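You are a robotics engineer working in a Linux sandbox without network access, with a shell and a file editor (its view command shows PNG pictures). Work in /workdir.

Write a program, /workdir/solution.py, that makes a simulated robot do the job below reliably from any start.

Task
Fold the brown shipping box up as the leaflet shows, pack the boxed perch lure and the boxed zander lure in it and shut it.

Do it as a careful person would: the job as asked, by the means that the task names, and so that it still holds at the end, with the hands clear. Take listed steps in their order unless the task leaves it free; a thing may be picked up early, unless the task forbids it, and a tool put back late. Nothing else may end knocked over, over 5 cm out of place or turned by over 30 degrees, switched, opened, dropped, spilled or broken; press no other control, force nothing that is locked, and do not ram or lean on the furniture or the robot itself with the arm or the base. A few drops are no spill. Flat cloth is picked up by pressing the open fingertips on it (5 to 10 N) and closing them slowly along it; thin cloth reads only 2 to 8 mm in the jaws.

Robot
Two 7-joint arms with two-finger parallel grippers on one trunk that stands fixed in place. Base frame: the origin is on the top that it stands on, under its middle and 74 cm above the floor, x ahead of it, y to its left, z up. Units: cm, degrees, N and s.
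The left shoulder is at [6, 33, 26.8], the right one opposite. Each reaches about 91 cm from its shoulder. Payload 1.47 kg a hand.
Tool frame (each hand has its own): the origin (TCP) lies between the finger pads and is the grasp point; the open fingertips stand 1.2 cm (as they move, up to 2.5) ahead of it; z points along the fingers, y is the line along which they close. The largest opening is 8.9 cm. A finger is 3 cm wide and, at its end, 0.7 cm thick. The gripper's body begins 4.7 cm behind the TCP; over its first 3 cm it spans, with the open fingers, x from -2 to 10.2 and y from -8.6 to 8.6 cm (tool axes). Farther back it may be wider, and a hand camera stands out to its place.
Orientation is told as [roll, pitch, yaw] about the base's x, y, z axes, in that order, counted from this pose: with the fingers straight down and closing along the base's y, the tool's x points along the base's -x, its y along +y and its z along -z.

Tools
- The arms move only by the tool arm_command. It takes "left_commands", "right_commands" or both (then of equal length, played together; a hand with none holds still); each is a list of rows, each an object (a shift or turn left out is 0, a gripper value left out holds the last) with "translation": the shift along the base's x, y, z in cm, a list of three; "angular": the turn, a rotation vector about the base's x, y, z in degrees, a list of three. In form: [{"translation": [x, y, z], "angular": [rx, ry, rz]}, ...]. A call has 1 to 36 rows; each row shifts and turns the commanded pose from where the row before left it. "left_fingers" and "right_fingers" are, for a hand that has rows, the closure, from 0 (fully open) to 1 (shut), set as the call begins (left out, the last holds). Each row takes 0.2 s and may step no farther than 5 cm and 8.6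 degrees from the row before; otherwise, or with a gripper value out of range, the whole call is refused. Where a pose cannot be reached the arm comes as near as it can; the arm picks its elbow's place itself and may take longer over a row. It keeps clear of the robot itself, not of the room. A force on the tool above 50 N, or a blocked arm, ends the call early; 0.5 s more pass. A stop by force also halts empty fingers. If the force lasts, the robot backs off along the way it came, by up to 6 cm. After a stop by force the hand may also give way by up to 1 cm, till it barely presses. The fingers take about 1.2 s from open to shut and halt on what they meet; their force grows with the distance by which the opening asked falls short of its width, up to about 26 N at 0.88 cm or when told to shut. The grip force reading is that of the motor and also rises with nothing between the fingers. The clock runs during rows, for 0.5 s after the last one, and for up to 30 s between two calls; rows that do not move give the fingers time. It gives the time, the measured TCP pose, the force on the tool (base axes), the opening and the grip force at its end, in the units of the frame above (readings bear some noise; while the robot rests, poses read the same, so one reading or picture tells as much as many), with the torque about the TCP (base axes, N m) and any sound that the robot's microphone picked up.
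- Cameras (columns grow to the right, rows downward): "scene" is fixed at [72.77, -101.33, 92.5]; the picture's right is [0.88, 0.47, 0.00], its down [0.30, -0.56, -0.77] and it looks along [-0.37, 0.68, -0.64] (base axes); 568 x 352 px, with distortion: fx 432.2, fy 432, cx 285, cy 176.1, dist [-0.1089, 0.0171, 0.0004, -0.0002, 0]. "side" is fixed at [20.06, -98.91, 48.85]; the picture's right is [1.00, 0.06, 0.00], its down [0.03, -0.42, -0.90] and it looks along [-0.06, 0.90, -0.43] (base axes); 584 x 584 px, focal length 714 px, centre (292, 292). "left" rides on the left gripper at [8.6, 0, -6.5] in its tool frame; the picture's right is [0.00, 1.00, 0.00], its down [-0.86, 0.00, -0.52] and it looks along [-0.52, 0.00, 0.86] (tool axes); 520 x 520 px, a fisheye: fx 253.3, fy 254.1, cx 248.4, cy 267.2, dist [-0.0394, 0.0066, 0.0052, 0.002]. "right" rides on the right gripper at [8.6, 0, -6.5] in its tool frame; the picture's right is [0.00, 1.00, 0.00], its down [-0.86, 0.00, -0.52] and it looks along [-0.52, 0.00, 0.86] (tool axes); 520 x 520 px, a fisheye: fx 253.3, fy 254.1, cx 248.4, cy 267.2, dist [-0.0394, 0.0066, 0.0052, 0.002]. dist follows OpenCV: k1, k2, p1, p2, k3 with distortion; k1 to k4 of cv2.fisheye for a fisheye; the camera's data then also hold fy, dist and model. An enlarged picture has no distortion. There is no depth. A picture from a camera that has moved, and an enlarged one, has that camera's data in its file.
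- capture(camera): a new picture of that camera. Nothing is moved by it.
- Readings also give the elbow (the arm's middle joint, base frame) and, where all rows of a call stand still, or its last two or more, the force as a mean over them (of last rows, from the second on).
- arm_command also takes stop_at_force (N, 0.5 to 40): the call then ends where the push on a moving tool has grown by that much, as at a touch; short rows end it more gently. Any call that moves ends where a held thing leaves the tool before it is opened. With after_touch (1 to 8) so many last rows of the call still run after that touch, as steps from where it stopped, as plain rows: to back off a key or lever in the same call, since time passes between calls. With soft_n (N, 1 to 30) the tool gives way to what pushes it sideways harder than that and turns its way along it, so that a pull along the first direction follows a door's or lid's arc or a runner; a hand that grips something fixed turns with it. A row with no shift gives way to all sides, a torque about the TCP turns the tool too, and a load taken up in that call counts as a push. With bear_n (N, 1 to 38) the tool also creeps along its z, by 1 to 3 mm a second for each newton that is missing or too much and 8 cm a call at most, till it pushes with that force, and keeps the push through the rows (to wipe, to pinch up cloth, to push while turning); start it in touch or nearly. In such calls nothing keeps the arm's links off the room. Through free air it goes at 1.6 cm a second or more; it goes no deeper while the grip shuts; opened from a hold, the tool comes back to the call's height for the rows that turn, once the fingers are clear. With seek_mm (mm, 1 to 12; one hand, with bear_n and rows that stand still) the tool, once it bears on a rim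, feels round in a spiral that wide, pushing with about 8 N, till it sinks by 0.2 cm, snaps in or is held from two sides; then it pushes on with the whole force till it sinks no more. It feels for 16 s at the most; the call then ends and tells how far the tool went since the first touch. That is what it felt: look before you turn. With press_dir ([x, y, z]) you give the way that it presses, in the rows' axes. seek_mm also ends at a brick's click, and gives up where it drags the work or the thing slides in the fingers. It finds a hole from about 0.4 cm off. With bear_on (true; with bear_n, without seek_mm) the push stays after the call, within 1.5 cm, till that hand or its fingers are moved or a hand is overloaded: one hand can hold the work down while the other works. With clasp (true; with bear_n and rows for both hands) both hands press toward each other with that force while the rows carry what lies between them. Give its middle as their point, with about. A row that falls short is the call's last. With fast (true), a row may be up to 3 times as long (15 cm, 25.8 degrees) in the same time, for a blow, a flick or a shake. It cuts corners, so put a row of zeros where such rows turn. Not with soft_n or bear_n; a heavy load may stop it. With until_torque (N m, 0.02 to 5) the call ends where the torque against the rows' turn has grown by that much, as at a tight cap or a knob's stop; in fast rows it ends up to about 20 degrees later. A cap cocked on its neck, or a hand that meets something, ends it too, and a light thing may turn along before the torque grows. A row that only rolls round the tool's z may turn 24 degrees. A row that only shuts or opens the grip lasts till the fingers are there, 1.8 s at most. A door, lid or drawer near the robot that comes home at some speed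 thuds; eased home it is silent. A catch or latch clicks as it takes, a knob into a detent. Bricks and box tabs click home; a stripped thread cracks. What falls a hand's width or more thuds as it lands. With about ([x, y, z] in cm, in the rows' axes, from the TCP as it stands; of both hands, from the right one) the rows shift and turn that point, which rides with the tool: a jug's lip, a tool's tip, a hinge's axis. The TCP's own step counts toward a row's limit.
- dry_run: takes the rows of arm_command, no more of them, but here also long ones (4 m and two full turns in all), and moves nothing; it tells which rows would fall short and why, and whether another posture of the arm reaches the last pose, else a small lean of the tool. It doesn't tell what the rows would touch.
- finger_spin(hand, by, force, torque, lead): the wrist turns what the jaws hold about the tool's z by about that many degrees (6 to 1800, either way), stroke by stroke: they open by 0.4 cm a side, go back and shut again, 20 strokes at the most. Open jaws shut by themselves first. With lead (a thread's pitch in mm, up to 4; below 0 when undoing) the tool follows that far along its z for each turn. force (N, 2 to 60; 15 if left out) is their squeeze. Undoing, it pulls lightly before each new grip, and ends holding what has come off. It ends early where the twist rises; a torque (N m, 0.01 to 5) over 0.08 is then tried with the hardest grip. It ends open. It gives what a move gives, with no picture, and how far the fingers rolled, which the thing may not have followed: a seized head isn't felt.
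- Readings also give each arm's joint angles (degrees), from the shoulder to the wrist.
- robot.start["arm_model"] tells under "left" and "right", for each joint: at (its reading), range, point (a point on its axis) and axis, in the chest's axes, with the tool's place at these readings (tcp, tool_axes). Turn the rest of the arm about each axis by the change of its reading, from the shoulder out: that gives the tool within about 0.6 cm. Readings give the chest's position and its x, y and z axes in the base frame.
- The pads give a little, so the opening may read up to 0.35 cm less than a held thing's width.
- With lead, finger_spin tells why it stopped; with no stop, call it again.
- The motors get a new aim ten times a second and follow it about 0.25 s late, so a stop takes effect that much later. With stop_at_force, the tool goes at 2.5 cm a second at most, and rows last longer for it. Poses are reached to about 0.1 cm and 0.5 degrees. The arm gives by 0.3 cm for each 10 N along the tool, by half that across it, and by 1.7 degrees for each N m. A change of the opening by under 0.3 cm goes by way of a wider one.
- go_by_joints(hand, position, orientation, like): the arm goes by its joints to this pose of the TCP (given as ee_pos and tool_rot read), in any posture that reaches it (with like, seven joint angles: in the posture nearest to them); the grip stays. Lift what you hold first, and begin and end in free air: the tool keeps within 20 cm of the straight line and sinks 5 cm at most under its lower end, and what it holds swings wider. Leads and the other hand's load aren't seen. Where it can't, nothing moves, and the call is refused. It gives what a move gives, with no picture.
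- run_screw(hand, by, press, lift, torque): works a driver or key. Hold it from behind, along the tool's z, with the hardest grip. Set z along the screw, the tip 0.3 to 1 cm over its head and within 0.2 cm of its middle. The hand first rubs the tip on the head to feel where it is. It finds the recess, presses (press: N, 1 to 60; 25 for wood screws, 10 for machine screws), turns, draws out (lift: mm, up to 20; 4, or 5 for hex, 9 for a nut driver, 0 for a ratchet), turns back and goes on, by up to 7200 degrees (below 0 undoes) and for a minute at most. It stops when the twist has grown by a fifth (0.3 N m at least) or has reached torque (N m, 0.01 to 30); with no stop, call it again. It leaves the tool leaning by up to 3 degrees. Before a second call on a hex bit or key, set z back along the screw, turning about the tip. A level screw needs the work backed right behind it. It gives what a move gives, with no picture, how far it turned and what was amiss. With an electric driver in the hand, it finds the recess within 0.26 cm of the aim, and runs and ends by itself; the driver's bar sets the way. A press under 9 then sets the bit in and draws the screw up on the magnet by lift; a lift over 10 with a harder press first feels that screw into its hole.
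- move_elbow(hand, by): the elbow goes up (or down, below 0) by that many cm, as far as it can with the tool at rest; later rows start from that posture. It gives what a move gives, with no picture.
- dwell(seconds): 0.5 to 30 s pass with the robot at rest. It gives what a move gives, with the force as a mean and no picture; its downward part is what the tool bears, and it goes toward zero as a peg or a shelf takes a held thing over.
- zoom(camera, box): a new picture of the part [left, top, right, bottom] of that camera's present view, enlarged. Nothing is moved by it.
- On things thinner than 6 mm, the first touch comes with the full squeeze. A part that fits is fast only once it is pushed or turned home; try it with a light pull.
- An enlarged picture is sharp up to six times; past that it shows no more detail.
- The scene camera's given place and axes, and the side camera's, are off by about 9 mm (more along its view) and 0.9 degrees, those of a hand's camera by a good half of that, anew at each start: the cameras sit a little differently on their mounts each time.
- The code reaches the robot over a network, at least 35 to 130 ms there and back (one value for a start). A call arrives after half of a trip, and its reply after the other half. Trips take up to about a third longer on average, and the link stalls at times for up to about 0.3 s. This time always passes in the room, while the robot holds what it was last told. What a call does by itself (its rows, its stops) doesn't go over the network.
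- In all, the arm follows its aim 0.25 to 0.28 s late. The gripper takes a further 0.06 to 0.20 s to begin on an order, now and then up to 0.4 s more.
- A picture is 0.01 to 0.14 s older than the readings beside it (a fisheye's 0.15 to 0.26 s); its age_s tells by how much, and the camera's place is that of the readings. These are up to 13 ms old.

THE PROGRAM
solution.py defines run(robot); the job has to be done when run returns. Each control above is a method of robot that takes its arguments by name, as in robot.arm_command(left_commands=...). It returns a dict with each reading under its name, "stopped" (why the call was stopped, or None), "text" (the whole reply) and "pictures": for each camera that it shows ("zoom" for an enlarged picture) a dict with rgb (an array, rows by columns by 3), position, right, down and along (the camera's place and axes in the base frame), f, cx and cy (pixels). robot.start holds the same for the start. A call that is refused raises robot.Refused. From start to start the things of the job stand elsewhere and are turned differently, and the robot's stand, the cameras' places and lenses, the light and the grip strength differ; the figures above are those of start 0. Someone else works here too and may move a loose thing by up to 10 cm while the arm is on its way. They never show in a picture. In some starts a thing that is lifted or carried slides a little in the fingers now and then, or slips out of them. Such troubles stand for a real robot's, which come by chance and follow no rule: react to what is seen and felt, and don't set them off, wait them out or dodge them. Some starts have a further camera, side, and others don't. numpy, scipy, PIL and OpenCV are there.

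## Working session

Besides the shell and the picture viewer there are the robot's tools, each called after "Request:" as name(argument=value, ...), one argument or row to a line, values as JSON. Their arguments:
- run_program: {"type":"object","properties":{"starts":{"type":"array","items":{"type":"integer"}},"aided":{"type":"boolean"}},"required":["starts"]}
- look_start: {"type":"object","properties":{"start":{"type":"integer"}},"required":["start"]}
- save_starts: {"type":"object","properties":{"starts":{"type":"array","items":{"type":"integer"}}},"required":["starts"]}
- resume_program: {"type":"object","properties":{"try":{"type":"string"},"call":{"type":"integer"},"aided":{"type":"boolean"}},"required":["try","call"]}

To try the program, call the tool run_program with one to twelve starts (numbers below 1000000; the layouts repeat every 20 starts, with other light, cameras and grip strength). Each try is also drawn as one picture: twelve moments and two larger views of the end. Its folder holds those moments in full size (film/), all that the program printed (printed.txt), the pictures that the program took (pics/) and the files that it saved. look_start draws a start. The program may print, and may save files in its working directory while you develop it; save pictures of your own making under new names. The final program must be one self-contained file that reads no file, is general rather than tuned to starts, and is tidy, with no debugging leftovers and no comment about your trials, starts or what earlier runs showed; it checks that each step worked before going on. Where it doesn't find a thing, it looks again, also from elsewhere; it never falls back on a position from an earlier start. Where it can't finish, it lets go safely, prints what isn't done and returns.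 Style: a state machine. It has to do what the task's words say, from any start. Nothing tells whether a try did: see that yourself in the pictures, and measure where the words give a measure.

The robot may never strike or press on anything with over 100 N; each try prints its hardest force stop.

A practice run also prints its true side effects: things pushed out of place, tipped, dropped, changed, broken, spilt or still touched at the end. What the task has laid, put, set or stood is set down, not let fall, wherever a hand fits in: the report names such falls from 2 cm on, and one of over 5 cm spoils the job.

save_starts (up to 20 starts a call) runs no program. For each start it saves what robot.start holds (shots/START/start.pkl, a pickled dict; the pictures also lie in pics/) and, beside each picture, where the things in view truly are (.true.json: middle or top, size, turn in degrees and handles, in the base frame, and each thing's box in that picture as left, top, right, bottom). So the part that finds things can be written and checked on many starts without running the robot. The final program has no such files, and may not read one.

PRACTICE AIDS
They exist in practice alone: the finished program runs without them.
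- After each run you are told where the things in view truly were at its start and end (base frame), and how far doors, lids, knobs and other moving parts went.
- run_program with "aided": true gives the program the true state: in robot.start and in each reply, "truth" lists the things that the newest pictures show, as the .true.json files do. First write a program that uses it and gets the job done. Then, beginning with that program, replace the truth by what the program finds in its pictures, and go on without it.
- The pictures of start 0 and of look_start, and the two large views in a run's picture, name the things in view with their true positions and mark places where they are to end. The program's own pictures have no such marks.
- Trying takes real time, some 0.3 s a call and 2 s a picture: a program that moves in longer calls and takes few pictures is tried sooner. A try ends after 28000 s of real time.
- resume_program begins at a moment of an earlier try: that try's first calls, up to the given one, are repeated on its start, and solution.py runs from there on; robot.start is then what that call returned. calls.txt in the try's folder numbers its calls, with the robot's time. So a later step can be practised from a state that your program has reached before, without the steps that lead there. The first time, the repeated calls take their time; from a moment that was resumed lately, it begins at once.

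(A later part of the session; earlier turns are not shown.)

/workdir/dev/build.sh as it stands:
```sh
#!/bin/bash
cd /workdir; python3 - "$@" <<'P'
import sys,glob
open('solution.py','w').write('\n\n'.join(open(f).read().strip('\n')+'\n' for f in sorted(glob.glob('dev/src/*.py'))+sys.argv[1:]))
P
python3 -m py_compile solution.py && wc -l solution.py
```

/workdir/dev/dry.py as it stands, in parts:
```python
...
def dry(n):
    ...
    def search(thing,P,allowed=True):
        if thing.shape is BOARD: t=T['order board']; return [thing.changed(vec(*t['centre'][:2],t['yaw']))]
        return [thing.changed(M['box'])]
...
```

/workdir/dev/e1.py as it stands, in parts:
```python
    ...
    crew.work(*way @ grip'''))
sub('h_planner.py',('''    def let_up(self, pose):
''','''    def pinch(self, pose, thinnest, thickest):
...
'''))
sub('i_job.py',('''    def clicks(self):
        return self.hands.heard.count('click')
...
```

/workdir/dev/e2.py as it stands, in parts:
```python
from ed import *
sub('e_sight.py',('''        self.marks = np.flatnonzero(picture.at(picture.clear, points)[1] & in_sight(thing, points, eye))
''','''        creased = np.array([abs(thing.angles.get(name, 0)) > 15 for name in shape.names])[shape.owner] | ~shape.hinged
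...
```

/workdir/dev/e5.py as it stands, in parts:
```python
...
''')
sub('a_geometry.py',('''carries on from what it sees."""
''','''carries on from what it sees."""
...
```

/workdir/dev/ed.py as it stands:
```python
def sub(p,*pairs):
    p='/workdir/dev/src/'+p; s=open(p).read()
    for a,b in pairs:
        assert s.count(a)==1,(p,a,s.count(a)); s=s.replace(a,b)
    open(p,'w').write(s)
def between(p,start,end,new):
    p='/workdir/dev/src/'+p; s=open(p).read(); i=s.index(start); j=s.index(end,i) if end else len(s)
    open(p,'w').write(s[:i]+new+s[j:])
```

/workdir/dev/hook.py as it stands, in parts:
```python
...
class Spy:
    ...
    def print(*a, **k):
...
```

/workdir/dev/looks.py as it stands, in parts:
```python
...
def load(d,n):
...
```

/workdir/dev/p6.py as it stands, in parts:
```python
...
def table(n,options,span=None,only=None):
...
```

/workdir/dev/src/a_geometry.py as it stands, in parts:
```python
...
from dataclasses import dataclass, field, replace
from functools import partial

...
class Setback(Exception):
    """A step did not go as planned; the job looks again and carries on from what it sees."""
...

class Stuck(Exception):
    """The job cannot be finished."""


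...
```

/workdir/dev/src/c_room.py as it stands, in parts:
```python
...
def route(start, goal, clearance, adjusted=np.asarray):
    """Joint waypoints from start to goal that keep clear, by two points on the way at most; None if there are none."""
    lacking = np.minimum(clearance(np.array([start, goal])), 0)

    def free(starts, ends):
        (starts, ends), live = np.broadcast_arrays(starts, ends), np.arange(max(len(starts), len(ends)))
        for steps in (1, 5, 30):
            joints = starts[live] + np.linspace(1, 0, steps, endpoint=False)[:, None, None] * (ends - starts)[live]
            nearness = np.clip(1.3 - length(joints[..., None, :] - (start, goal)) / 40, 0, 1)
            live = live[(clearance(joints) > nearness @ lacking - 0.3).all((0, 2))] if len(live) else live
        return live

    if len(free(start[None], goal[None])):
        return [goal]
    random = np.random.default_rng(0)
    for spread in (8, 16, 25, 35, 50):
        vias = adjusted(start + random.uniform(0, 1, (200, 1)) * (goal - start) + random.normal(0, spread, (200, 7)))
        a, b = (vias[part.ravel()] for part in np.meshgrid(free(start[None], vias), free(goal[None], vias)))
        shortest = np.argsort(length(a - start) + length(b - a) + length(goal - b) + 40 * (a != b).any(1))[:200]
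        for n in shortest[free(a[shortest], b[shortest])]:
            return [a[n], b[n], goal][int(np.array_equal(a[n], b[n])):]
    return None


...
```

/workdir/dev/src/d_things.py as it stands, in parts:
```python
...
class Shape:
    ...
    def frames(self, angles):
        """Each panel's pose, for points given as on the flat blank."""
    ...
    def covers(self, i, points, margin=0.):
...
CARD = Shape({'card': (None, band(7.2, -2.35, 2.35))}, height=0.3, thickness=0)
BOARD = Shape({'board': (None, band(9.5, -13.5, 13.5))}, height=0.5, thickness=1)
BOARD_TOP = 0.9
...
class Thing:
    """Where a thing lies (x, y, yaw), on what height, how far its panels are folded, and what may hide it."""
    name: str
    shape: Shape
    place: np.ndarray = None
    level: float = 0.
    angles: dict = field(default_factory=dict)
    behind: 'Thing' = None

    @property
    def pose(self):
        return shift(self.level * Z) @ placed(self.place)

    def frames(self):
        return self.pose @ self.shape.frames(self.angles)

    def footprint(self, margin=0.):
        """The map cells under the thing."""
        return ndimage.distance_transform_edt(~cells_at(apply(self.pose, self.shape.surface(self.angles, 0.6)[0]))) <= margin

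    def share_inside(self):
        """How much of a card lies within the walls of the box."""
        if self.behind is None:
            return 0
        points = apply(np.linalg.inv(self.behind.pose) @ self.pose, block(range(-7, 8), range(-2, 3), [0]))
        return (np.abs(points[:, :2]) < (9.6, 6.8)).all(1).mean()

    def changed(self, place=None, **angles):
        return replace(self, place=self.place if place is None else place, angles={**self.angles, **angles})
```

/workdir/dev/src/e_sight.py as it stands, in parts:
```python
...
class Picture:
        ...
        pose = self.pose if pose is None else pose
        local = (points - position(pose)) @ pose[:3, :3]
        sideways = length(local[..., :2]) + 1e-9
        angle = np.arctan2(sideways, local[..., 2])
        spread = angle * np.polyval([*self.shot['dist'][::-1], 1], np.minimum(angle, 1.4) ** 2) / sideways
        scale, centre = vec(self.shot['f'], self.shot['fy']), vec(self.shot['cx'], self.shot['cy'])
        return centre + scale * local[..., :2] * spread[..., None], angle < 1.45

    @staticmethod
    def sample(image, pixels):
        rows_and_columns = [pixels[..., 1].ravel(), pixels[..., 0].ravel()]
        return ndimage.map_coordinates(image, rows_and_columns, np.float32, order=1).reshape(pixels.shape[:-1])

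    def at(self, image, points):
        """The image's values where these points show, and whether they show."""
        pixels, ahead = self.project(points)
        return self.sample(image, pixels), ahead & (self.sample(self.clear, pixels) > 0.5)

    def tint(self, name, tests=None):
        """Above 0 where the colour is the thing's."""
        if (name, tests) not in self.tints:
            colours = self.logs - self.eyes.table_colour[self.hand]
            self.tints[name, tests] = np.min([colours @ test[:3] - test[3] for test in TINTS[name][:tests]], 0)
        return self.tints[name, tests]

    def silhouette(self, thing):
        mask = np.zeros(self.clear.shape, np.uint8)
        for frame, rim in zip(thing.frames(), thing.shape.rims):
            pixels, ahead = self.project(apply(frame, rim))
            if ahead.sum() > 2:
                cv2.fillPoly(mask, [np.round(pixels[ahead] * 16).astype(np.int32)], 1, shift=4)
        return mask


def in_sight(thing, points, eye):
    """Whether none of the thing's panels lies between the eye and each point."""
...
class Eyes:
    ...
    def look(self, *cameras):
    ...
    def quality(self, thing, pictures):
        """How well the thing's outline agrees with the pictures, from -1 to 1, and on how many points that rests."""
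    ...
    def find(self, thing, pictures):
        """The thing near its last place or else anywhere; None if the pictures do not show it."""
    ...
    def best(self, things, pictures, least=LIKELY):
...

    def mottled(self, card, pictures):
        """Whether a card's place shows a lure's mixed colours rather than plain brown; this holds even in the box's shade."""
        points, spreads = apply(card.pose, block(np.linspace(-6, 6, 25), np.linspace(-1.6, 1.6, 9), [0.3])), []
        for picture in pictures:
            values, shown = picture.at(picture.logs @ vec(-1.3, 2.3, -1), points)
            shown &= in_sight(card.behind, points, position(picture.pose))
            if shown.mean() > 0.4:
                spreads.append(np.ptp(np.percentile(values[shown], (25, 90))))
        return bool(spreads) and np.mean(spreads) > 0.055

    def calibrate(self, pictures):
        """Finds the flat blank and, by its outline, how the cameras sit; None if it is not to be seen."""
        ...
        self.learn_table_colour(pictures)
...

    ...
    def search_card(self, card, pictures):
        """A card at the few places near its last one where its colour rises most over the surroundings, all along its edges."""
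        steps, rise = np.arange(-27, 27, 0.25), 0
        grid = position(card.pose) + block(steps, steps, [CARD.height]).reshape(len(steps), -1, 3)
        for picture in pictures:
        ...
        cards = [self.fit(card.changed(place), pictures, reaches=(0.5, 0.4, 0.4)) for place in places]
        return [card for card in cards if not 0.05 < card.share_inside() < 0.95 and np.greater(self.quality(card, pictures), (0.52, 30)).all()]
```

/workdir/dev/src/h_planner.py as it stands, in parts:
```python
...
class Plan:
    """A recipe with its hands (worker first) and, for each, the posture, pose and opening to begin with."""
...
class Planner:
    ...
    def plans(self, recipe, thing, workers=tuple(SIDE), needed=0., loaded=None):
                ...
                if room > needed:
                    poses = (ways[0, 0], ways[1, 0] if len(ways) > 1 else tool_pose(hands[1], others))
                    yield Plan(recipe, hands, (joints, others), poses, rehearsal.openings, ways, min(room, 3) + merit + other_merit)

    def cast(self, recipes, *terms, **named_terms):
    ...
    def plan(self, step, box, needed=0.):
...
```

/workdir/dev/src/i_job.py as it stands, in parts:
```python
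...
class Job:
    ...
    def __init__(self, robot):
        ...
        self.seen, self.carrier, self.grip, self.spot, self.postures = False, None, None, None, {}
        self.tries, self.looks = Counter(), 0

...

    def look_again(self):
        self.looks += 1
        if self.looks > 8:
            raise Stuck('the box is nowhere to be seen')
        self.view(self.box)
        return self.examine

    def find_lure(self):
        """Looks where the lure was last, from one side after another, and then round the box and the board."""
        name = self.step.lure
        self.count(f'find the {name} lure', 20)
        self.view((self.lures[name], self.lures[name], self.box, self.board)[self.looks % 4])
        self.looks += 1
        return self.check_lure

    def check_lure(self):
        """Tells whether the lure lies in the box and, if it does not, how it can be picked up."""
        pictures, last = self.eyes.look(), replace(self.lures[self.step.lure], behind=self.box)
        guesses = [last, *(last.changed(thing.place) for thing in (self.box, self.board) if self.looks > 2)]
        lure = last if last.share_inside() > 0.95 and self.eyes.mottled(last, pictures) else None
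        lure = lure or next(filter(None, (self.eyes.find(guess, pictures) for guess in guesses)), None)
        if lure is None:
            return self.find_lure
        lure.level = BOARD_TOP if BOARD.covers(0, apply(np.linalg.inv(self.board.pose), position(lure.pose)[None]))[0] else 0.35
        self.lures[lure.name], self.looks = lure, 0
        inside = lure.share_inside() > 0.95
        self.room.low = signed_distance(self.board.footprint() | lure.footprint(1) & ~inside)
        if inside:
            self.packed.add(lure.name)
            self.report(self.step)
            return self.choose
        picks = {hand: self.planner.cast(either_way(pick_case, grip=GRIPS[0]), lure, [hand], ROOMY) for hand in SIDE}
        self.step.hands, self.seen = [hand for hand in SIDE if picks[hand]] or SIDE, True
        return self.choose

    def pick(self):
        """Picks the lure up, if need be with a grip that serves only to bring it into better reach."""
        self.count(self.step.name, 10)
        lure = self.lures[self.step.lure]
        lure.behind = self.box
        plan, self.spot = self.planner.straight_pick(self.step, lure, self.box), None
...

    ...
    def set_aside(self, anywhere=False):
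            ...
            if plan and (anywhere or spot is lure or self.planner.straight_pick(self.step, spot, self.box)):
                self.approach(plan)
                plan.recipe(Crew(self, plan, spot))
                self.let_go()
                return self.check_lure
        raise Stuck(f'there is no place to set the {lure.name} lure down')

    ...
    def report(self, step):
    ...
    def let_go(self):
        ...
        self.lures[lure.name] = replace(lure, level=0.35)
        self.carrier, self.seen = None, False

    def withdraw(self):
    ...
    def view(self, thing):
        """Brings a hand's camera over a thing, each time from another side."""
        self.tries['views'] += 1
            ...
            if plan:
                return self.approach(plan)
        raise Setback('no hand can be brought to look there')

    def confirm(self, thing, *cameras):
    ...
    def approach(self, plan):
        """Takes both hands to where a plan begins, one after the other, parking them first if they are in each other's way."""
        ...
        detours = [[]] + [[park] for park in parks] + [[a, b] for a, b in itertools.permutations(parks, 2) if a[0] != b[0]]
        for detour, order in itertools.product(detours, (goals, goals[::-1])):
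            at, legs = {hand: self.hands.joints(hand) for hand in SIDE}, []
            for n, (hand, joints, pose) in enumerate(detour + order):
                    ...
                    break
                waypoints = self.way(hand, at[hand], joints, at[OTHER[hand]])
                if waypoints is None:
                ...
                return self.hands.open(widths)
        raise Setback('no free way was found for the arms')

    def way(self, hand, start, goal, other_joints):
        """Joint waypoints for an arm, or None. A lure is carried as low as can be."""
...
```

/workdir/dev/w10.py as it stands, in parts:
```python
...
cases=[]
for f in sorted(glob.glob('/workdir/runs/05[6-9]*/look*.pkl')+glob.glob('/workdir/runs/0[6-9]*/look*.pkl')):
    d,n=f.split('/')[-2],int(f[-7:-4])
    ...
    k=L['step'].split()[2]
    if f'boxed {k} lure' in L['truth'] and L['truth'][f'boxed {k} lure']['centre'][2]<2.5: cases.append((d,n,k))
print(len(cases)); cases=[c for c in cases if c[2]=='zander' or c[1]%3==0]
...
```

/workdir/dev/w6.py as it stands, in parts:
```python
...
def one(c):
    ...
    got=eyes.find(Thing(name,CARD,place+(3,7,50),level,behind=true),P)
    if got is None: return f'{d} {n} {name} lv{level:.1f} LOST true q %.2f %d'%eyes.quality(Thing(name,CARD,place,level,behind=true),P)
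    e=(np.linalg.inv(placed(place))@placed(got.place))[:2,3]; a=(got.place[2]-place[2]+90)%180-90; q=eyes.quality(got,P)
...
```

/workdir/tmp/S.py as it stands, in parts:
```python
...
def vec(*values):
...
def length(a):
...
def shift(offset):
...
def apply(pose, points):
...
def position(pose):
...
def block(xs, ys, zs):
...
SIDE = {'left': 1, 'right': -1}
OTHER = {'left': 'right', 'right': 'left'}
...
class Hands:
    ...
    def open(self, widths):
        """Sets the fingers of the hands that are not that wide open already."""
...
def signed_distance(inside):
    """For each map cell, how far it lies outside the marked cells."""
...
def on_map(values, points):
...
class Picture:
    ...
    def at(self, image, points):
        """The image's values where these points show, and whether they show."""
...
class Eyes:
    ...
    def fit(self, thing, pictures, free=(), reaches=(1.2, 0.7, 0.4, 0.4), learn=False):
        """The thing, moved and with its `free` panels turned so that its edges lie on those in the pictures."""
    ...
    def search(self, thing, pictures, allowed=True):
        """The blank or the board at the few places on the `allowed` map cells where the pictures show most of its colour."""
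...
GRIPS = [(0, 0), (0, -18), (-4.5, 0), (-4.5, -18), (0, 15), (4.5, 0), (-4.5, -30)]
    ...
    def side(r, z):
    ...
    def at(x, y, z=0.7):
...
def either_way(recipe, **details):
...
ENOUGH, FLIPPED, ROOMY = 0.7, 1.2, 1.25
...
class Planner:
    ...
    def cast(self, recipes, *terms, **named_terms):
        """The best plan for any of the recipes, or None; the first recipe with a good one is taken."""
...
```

```bash
cd /workdir/dev; cat > /tmp/e.py <<'E'
from ed import *
sub('c_room.py',
("""        vias = adjusted(start + random.uniform(0, 1, (200, 1)) * (goal - start) + random.normal(0, spread, (200, 7)))
""","""        progress = np.repeat(np.clip(random.uniform(-0.15, 1.15, (300, 2)), 0, 1), (4, 3), 1)
        vias = adjusted(start + progress * (goal - start) + random.normal(0, spread, (300, 7)))
"""))
sub('a_geometry.py',
("class Stuck(", '''class NoWay(OutOfReach):
    """No way was found on which an arm keeps clear of everything."""
    problem = 'has no free way'


class Stuck('''),
("from functools import partial","from functools import cache, partial"))
sub('i_job.py',
("raise Setback('no free way was found for the arms')","raise NoWay(plan.hands)"),
("""        for detour, order in itertools.product(detours, (goals, goals[::-1])):
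""","""        way = cache(lambda hand, *joints: self.way(hand, *np.array(joints)))
        for detour, order in itertools.product(detours, (goals, goals[::-1])):
"""),
("self.way(hand, at[hand], joints, at[OTHER[hand]])","way(hand, *map(tuple, (at[hand], joints, at[OTHER[hand]])))"))
sub('h_planner.py',
("""                    yield Plan(recipe, hands, (joints, others), poses, rehearsal.openings, ways, min(room, 3) + merit + other_merit)
""","""                    score = np.interp(room, (0, 3, 12), (0, 3, 3 + 0.6 * (len(ways) == 1))) + merit + other_merit
                    yield Plan(recipe, hands, (joints, others), poses, rehearsal.openings, ways, score)
"""))
E
PYTHONPATH=. python3 /tmp/e.py; (ONLY="(6,8)" timeout 250 python3 dry.py 2 0 5 10 13 16 18 19 6 8 > /tmp/d1 2>&1 & ONLY="(6,8)" timeout 250 python3 dry.py 1 3 4 7 9 14 15 17 11 12 > /tmp/d2 2>&1; wait); cat /tmp/d1 /tmp/d2 | grep -v "^ *{}" | cut -c1-300
```

```text
2 cpu 40s robot 182s calls 78 pics 34 SLIDE:l(27,-6,-40) pick(-4.5,-18):r! <<Setback: the right or left arm has no free way.>> pick(-4.5,-30):l! z18/0.7s ASIDE[26, -32, -90] pick:l pl:l z13/1.0s pick:l! zl:l! z14/0.4s <<The box is folded, packed and shut.>> 
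0 cpu 7s robot 141s calls 61 pics 26 SLIDE:l(30,-12,-10) pick:r pl:r z15/0.6s pick:r zl:r z15/0.6s <<The box is folded, packed and shut.>> 
5 cpu 5s robot 123s calls 52 pics 22 pick:r! pl:r! z14/0.4s pick:r! zl:r! z13/0.4s <<The box is folded, packed and shut.>> 
10 cpu 5s robot 117s calls 50 pics 22 pick:l! pl:l! z16/1.3s pick:l! zl:l! z19/1.3s <<The box is folded, packed and shut.>> 
13 cpu 6s robot 123s calls 52 pics 22 pick:r! pl:r! z13/0.5s pick:r! zl:r! z14/1.5s <<The box is folded, packed and shut.>> 
16 cpu 7s robot 106s calls 42 pics 22 pick:r pl:r z21/2.4s pick:r zl:r z15/2.2s <<The box is folded, packed and shut.>> 
18 cpu 5s robot 112s calls 47 pics 22 pick:l! pl:l! z19/1.3s pick:l! zl:l! z21/1.4s <<The box is folded, packed and shut.>> 
19 cpu 6s robot 118s calls 50 pics 22 pick:l! pl:l! z17/1.4s pick:l! zl:l! z24/1.7s <<The box is folded, packed and shut.>> 
6 cpu 5s robot 119s calls 47 pics 22 pick:l! pl:l! z13/0.3s pick:r zl:r z25/2.1s <<The box is folded, packed and shut.>> 
8 cpu 6s robot 112s calls 46 pics 22 pick:r pl:r z24/2.2s pick:l! zl:l! z20/1.1s <<The box is folded, packed and shut.>> 
1 cpu 7s robot 139s calls 57 pics 26 pick:r pl:r z14/0.3s SLIDE:l(27,-18,-10) pick:r zl:r z15/0.6s <<The box is folded, packed and shut.>> 
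3 cpu 15s robot 176s calls 76 pics 30 SLIDE:l(30,-15,-10) pick(0,-18):l z25/1.1s ASIDE[30, -36, -90] pick:r! pl:r! z13/1.0s pick:l! zl:l! z24/1.4s <<The box is folded, packed and shut.>> 
4 cpu 6s robot 138s calls 56 pics 26 SLIDE:l(30,-15,-10) pick:r pl:r z14/0.3s pick:r zl:r z14/0.6s <<The box is folded, packed and shut.>> 
7 cpu 5s robot 124s calls 49 pics 22 pick:l! pl:l! z18/0.8s pick:r zl:r z20/1.6s <<The box is folded, packed and shut.>> 
9 cpu 10s robot 128s calls 52 pics 26 SLIDE:l(27,-18,-10) pick:l pl:l z24/2.1s pick:r zl:r z20/1.6s <<The box is folded, packed and shut.>> 
14 cpu 6s robot 118s calls 50 pics 22 pick:l! pl:l! z17/1.2s pick:l! zl:l! z21/1.4s <<The box is folded, packed and shut.>> 
15 cpu 4s robot 116s calls 46 pics 22 pick:l! pl:l! z13/0.5s pick:l! zl:l! z14/0.3s <<The box is folded, packed and shut.>> 
17 cpu 3s robot 120s calls 48 pics 22 pick:l! pl:l! z15/0.4s pick:l! zl:l! z13/0.3s <<The box is folded, packed and shut.>> 
11 cpu 8s robot 139s calls 58 pics 26 SLIDE:l(30,-12,-10) pick:r pl:r z15/0.6s pick:l! zl:l! z19/1.1s <<The box is folded, packed and shut.>> 
12 cpu 7s robot 133s calls 56 pics 26 pick:l! pl:l! z13/0.3s SLIDE:l(27,-15,-30) pick:r zl:r z14/0.6s <<The box is folded, packed and shut.>> 
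```

```bash
cd /workdir/dev; cat > /tmp/e.py <<'E'
from ed import *
sub('d_things.py',
("""    behind: 'Thing' = None
""","""    behind: 'Thing' = None
    upside_down: bool = False
"""),
("""        return self.pose @ self.shape.frames(self.angles)
""","""        return self.pose @ shift(self.upside_down * 1.8 * Z) @ self.shape.frames(self.angles)
"""))
sub('e_sight.py',
("grid = position(card.pose) + block(","grid = position(card.frames()[0]) + block("))
E
PYTHONPATH=. python3 /tmp/e.py; cat > w11.py <<'E'
from looks import *
import sys
cases=[]
for f in sorted(glob.glob('/workdir/runs/05[6-9]*/look*.pkl')+glob.glob('/workdir/runs/0[6-9]*/look*.pkl')):
    d,n=f.split('/')[-2],int(f[-7:-4])
    L=pickle.load(open(f,'rb'))
    if not (L['step'] or '').startswith('pack') or L.get('carrier'): continue
    k=L['step'].split()[2]
    if f'boxed {k} lure' in L['truth'] and L['truth'][f'boxed {k} lure']['centre'][2]<2.5: cases.append((d,n,k))
cases=[c for c in cases if c[2]=='zander' and not c[0].startswith('056') or c[1]%4==0]; out=[]
def inner(card,P):
    pts=apply(card.frames()[0],block(np.linspace(-6.5,6.5,27),np.linspace(-1.9,1.9,9),[.3])); v=[]
    for p in P:
        a,s=p.at(p.tint(card.name),pts); s&=in_sight(card.behind,pts,position(p.pose)); v.append(a[s])
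    v=np.concatenate(v); return np.percentile(v,(25,50,75)).round(2) if len(v) else None
for d,n,k in cases[int(sys.argv[1])::2]:
    eyes,P,true,bel,L=load(d,n); t=L['truth'][f'boxed {k} lure']
    z=Thing(k,CARD,vec(*t['centre'][:2],t['yaw']),t['centre'][2]-1,behind=true)
    b=L['truth']['order board']; seen=[]
    for place,flip in itertools.product((z.place+(5,5,0),vec(*b['centre'][:2],0)),(False,True)):
        for c in eyes.search_card(replace(z,place=place,upside_down=flip,level=.35 if flip else z.level),P):
            if any(length(c.place[:2]-s.place[:2])<1 and s.upside_down==flip for s in seen): continue
            seen.append(c); q=eyes.quality(c,P); e=length(c.place[:2]-z.place[:2])
            print('TRUE ' if e<2.5 else 'FALSE',k[0],'flip' if flip else 'up  ',d,n,'q %.2f %d'%q,'err %.1f'%e,inner(c,P),'in' if c.share_inside()>.9 else '','REALFLIP'*(t['tilt']>90),c.place,flush=True)
E
(python3 w11.py 0 > /tmp/d1 & python3 w11.py 1 > /tmp/d2; wait); cat /tmp/d1 /tmp/d2 | sort > /tmp/d3; wc -l /tmp/d3; grep -c ^FALSE /tmp/d3; grep ^FALSE /tmp/d3 | head -50; grep REALFLIP /tmp/d3 | grep ^TRUE
```

```text
167 /tmp/d3
18
FALSE p flip 062_start36 64 q 0.55 31 err 45.0 [-0.  0.  0.]   [ 14.5 -42.3 -14.9]
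FALSE z flip 059_start36 58 q 0.56 83 err 3.7 [-0.1  0.   0.1]   [ 12.  -57.6 -14.1]
FALSE z flip 059_start36 75 q 0.66 33 err 2.8 [0.1 0.2 0.3] in  [ 24.3 -17.2 175.7]
FALSE z flip 059_start36 76 q 0.56 48 err 2.7 [-0.   0.2  0.3] in  [ 24.3 -17.5 182.1]
FALSE z flip 062_start36 72 q 0.67 47 err 33.6 [-0.3 -0.1 -0.1]  REALFLIP [ 16.5 -47.7 -14.9]
FALSE z flip 062_start36 72 q 0.74 33 err 37.4 [-0.3 -0.2 -0.1]  REALFLIP [ 12.3 -46.2 -17.8]
FALSE z flip 062_start39 66 q 0.59 81 err 3.1 [0.1 0.2 0.3]   [ 14.   46.9 -93.9]
FALSE z up   058_start30 78 q 0.62 73 err 2.6 [-0.1  0.1  0.2]   [ 9.2 56.9 84.7]
FALSE z up   059_start36 65 q 0.66 74 err 2.5 [-0.1  0.1  0.2] in  [ 29.5 -12.6 179.8]
FALSE z up   059_start36 70 q 0.59 72 err 2.6 [-0.1  0.1  0.3] in  [ 29.4 -18.7 179.7]
FALSE z up   059_start36 75 q 0.62 48 err 2.7 [0.1 0.2 0.3] in  [ 29.4 -19.3 178.8]
FALSE z up   059_start36 76 q 0.70 54 err 2.7 [0.1 0.2 0.3] in  [ 29.4 -18.9 178.5]
FALSE z up   059_start36 78 q 0.69 46 err 2.7 [-0.1  0.1  0.1] in  [ 29.4 -19.3 179.9]
FALSE z up   059_start36 79 q 0.72 44 err 2.7 [0.  0.1 0.2] in  [ 29.4 -19.3 178.8]
FALSE z up   059_start36 80 q 0.67 45 err 2.7 [0.  0.1 0.2] in  [ 29.4 -19.3 178.8]
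FALSE z up   062_start36 68 q 0.63 65 err 35.5 [-0.3 -0.1 -0.1]  REALFLIP [ 15.6 -50.9 -14.9]
FALSE z up   062_start36 69 q 0.71 65 err 35.5 [-0.2 -0.1 -0.1]  REALFLIP [ 15.6 -50.9 -14.6]
FALSE z up   062_start36 72 q 0.76 47 err 35.5 [-0.2 -0.1 -0.1]  REALFLIP [ 15.6 -50.9 -15.2]
```

```bash
cd /workdir/dev; grep "^TRUE  [pz] up" /tmp/d3 | awk '{print}' | sed 's/\[ */[/g; s/  */ /g' | python3 -c "
import sys,re,numpy as np
for kind in 'pz':
  pass
rows=[l for l in sys.stdin]
for kind in 'pz':
  for inside in (False,True):
    v=[(list(map(float,re.search(r'\[([^]]*)\]',l)[1].split())),l) for l in rows if l.split()[1]==kind and (' in ' in l)==inside]
    a=np.array([x[0] for x in v]); print(kind,inside,len(a),'min',a.min(0),'p10',np.percentile(a,10,0))
"; grep "^TRUE  [pz] flip" /tmp/d3 | awk '{print $7}' | sort -n | tail -5 | tr '\n' ' '; grep -c "^TRUE  [pz] flip" /tmp/d3
cat > t_.py <<'E'
from looks import *
for n in (67,70,72):
    eyes,P,true,_,L=load('062_start36',n); t=L['truth']['boxed zander lure']
    for flip in (False,True):
        c=Thing('zander',CARD,vec(*t['centre'][:2],t['yaw']),.35,behind=true,upside_down=flip)
        g=eyes.fit(c,P); print(n,flip,eyes.quality(c,P),eyes.quality(g,P),g.place-c.place)
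E
python3 t_.py
```

```text
p False 26 min [0.  0.1 0.2] p10 [0.  0.1 0.2]
p True 6 min [-0.   0.   0.1] p10 [0.  0.  0.1]
z False 38 min [-0.1 -0.1  0. ] p10 [-0.1 -0.   0.1]
z True 23 min [-0.2 -0.1  0.1] p10 [-0.1  0.   0.1]
0.89 0.90 0.90 0.92 0.93 56
67 False (np.float64(-0.025323590635443614), 94) (np.float64(0.04283907842828864), 93) [ 0.2 -0.9  0.4]
67 True (np.float64(0.056826736539962286), 92) (np.float64(0.03731657082319591), 93) [ 0.3  0.3 -0.2]
70 False (np.float64(0.37291420247857954), 48) (np.float64(0.3629830649959537), 48) [ 0.2 -0.4 -0.3]
70 True (np.float64(0.32971334187930784), 48) (np.float64(0.36832112910494974), 48) [0.1 0.3 0.1]
72 False (np.float64(-0.49831200158687095), 79) (np.float64(-0.09709367451117663), 73) [ 0.2 -1.1  2.5]
72 True (np.float64(-0.08522775731186782), 70) (np.float64(-0.09504733510086931), 74) [-0.2  0.7 -0.2]
```

```bash
cd /workdir/dev; cat > /tmp/e.py <<'E'
from ed import *
sub('d_things.py',
("""    upside_down: bool = False
""",""),
("self.pose @ shift(self.upside_down * 1.8 * Z) @ self.shape","self.pose @ self.shape"))
sub('e_sight.py',
("grid = position(card.frames()[0]) + block(","grid = position(card.pose) + block("),
("""    def silhouette(self, thing):""",'''    def face(self, image, card):
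        """The image's values over as much of a card as shows."""
        points = apply(card.pose, block(np.linspace(-6, 6, 25), np.linspace(-1.6, 1.6, 9), [CARD.height]))
        values, shown = self.at(image, points)
        return values[shown & in_sight(card.behind or card, points, position(self.pose))]

    def silhouette(self, thing):'''),
("""        return [card for card in cards if not 0.05 < card.share_inside() < 0.95 and np.greater(self.quality(card, pictures), (0.52, 30)).all()]
""",'''        return [card for card in cards if self.credible(card, pictures)]

    def credible(self, card, pictures):
        """Whether a card shows a good outline and its own colour, and does not run through a wall of the box."""
        quality, count = self.quality(card, pictures)
        tints = np.concatenate([picture.face(picture.tint(card.name), card) for picture in pictures])
        return quality > 0.52 and count > 30 and (tints > -0.04).sum() > 0.2 * len(tints) and not 0.05 < card.share_inside() < 0.95
'''))
between('e_sight.py',"    def mottled(","    def calibrate(",'''    @staticmethod
    def mottled(card, pictures):
        """Whether a card's place shows a lure's mixed colours rather than plain brown; this holds even in the box's shade."""
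        faces = [picture.face(picture.logs @ vec(-1.3, 2.3, -1), card) for picture in pictures]
        spreads = [np.ptp(np.percentile(values, (25, 90))) for values in faces if len(values) > 90]
        return bool(spreads) and np.mean(spreads) > 0.055

''')
between('i_job.py',"    def look_again(","    def pick(",'''    def look_again(self):
        self.looks += 1
        if self.looks > 8:
            raise Stuck('the box is nowhere to be seen')
        self.view(self.box)
        return self.examine

    def find_lure(self):
        """Looks where the lure was last and, in between, in the box, on the board and all over the table."""
        lure = self.lures[self.step.lure]
        self.count(f'find the {lure.name} lure', 45)
        grid = block((8, 32, 56), range(-60, 61, 24), [0])
        grid = sorted(grid[on_map(self.room.off_table, grid) < 3], key=lambda place: length((place - lure.place)[:2]))
        places = [lure.place, self.box.place, *grid[:2], self.board.place, *grid[2:]]
        guess = lure.changed(places[self.searches // 2 % len(places)]) if self.searches % 2 else lure
        self.searches += 1
        return partial(self.check_lure, guess) if self.view(guess) else self.find_lure

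    def check_lure(self, guess=None):
        """Tells whether the lure lies in the box and, if it does not, how it can be picked up."""
        pictures, last = self.eyes.look(), replace(self.lures[self.step.lure], behind=self.box)
        lure = last if last.share_inside() > 0.95 and self.eyes.mottled(last, pictures) else self.eyes.find(last, pictures)
        if lure is None and guess:
            lure = self.eyes.best(self.eyes.search_card(last.changed(guess.place), pictures), pictures)
        if lure is None:
            return self.find_lure
        lure.level = BOARD_TOP if BOARD.covers(0, apply(np.linalg.inv(self.board.pose), position(lure.pose)[None]))[0] else 0.35
        self.lures[lure.name] = lure
        inside = lure.share_inside() > 0.95
        self.room.low = signed_distance(self.board.footprint() | lure.footprint(1) & ~inside)
        if inside:
            self.packed.add(lure.name)
            self.report(self.step)
            self.searches = 0
            return self.choose
        picks = {hand: self.planner.cast(either_way(pick_case, grip=GRIPS[0]), lure, [hand], ROOMY) for hand in SIDE}
        self.step.hands, self.seen = [hand for hand in SIDE if picks[hand]] or SIDE, True
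        return self.choose

''')
sub('i_job.py',
("self.tries, self.looks = Counter(), 0","self.tries, self.looks, self.searches = Counter(), 0, 0"),
("""        self.carrier, self.seen = None, False
""","""        self.carrier, self.seen, self.searches = None, False, 0
"""),
('''"""Brings a hand's camera over a thing, each time from another side."""''','''"""Brings a hand's camera over a thing, each time from another side; tells whether it could."""'''),
("""                return self.approach(plan)
        raise Setback('no hand can be brought to look there')
""","""                self.approach(plan)
                return True
        return False
"""))
E
PYTHONPATH=. python3 /tmp/e.py; sed -i 's/,upside_down=flip,level=.35 if flip else z.level//; s/(False,True)):/(False,)):/; s/ and s.upside_down==flip//' w11.py; (python3 w11.py 0 > /tmp/d1 & python3 w11.py 1 > /tmp/d2; wait); cat /tmp/d1 /tmp/d2 | sort > /tmp/d4; grep -c "^TRUE  . up" /tmp/d3 /tmp/d4; grep ^FALSE /tmp/d4
```

```text
/tmp/d3:93
/tmp/d4:93
FALSE z up   058_start30 78 q 0.62 73 err 2.6 [-0.1  0.1  0.2]   [ 9.2 56.9 84.7]
FALSE z up   059_start36 65 q 0.66 74 err 2.5 [-0.1  0.1  0.2] in  [ 29.5 -12.6 179.8]
FALSE z up   059_start36 70 q 0.59 72 err 2.6 [-0.1  0.1  0.3] in  [ 29.4 -18.7 179.7]
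FALSE z up   059_start36 75 q 0.62 48 err 2.7 [0.1 0.2 0.3] in  [ 29.4 -19.3 178.8]
FALSE z up   059_start36 76 q 0.70 54 err 2.7 [0.1 0.2 0.3] in  [ 29.4 -18.9 178.5]
FALSE z up   059_start36 78 q 0.69 46 err 2.7 [-0.1  0.1  0.1] in  [ 29.4 -19.3 179.9]
FALSE z up   059_start36 79 q 0.72 44 err 2.7 [0.  0.1 0.2] in  [ 29.4 -19.3 178.8]
FALSE z up   059_start36 80 q 0.67 45 err 2.7 [0.  0.1 0.2] in  [ 29.4 -19.3 178.8]
```

```bash
cd /workdir; grep -h -B3 -A1 "REFUSED\|fall short" runs/062_start38/log.txt runs/062_start39/log.txt runs/062_start25/log.txt | grep -v "dwe\|look\|track" | sed 's/  */ /g' | cut -c1-420 | head -50
```

```text
611 1251 arm l* tip[ 0.1 -0. 6.7] F[-0.9 0.1 -0.2] o4.8 
611 1251 PLAY put_case pack the perch lure [0] left .. at [ 24.1 0.1 186.2] score 7.1 cpu 99
612 1253 go_ l* tip[-18.9 -65. 10.4] F[-0.1 1. -0.3] o4.8 q[ 24 18 -90 141 -103 -25 -105] dq1 
613 1253 go_by_joints REFUSED it found no way there; nothing moved position=[53.8, 33.1, 11.9] orientation=[-4.8, -27.4, 27.3] like=[20.4, 1.4, -23.3, 145.1, -42.5, 8.9, -115.9]
613 1253 Setback: the left arm cannot go there.
--
618 1257 PLAY put_case pack the perch lure [0] left .. at [ 24.1 -0.1 186.1] score 8.1 cpu 100
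619 1257 go_by_joints REFUSED it found no way there; nothing moved position=[56.4, 41.8, 14.1] orientation=[-4.2, -38.1, 23.5] like=[42.6, 10.2, -63.3, 140.0, -70.1, -10.0, -102.0]
619 1257 Setback: the left arm cannot go there.
--
623 1260 PLAY put_case pack the perch lure [1] left .. at [ 24.1 -0.1 186.1] score 7.8 cpu 101
624 1260 go_by_joints REFUSED it found no way there; nothing moved position=[56.5, 34.7, 12.7] orientation=[-35.5, 0.1, 102.9] like=[45.0, 8.7, -54.8, 141.5, -62.2, -4.3, -20.9]
624 1260 Setback: the left arm cannot go there.
--
575 1174 arm l* tip[-0.1 0. 6.7] F[ 0.2 -0.5 -0.8] o4.8 
575 1174 PLAY put_case pack the zander lure [0] left .. at [ 32.9 6. 370.8] score 5.3 cpu 103
576 1176 go_ l* tip[ 9.8 46. 6.8] F[-0.5 0.1 -0.5] o4.8 q[ 41 21 -98 147 -119 -36 -12] dq1 
577 1176 go_by_joints REFUSED it found no way there; nothing moved position=[53.4, 19.2, 18.8] orientation=[-10.3, 32.1, 154.2] like=[49.7, -8.2, -36.4, 144.2, -41.5, 11.6, 27.9]
577 1176 Setback: the left arm cannot go there.
--
 44 92 PLAY slide_box left !. at [ 9.2 -15.2 356.2] score 1.9 cpu 11
 45 100 go_ l* tip[ 19.6 -18. 23.3] F[0.3 1.2 0.2] o0.0 q[ 80 32 -28 90 -97 -32 -1] dq2 
 46 102 go_ l* tip[ 9.4 0. 12.1] F[0. 0.8 0.8] o0.0 q[ 100 49 -48 74 -144 -73 -42] dq1 
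 47 102 go_by_joints REFUSED it found no way there; nothing moved position=[-8.7, 1.8, 38.2] orientation=[52.1, 16.2, 9.3] like=[118.1, -34.8, 0.0, 129.5, 170.0, -32.1, 122.6]
 47 102 Setback: the right arm cannot go there.
```

```bash
cd /workdir/dev; (timeout 280 python3 dry.py 0 3 > /tmp/d1 2>&1 & timeout 280 python3 dry.py 9 17 > /tmp/d2 2>&1; wait); cat /tmp/d1 /tmp/d2 | cut -c1-520; cd ..; dev/build.sh dev/hook.py
```

```text
0 cpu 46s robot 1038s calls 371 pics 118 DRAG:r(30,-12,180) ls:r SLIDE:l(33,-9,100) rs:l rfei:l lfei:r SLIDE:r(30,-9,-70) rbei:r SLIDE:l(27,-9,-80) lbei:l SLIDE:l(33,-24,10) fwo:r fw:r rw:l f:l SLIDE:l(18,-15,-120) lw:l SLIDE:l(33,-18,170) bw:r pick:r pl:r z15/0.3s SLIDE:r(30,-6,180) pick:r zl:r z15/0.4s l:r <<The box is folded, packed and shut.>> 
     {}
3 cpu 52s robot 1056s calls 380 pics 118 ls:r SLIDE:l(30,-9,-70) rs:r rbei:r SLIDE:r(33,-9,100) rfei:l lfei:r SLIDE:l(27,-9,-80) lbei:l SLIDE:l(33,-24,10) fwo:r fw:r rw:l SLIDE:l(27,-3,-150) f:r lw:l SLIDE:r(33,-18,170) bw:r pick(0,-18):l z13/0.4s ASIDE[30, 0, 180] pick:l pl:l z13/1.0s SLIDE:l(30,-6,-180) pick:r zl:r z14/0.3s l:r <<The box is folded, packed and shut.>> 
     {}
9 cpu 45s robot 969s calls 342 pics 110 ls:r SLIDE:l(39,-12,96) rs:l rfei:l lfei:r SLIDE:l(42,-12,-134) rbei:r SLIDE:l(42,-3,146) lbei:r fwo:l fw:l lw:r SLIDE:r(36,-21,36) f:l rw:l SLIDE:r(33,-18,166) bw:r pick:r pl:r z13/0.8s SLIDE:r(33,-9,176) pick:r zl:r z14/0.4s l:r <<The box is folded, packed and shut.>> 
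     {}
17 cpu 68s robot 1023s calls 365 pics 114 DRAG:r(30,-3,140) ls:r SLIDE:r(39,3,130) rs:l rfei:l lfei:l SLIDE:l(39,-6,-150) lbei:r rbei:r SLIDE:r!(39,-21,0) fwo:r fw:r rw:r f:l SLIDE:r(36,18,150) lw:r SLIDE:l(36,6,160) bw:r pick:l pl:l z15/0.6s pick:l! zl:l! z13/0.7s SLIDE:r(36,3,180) l:r <<The box is folded, packed and shut.>> 
     {}
2232 solution.py
```

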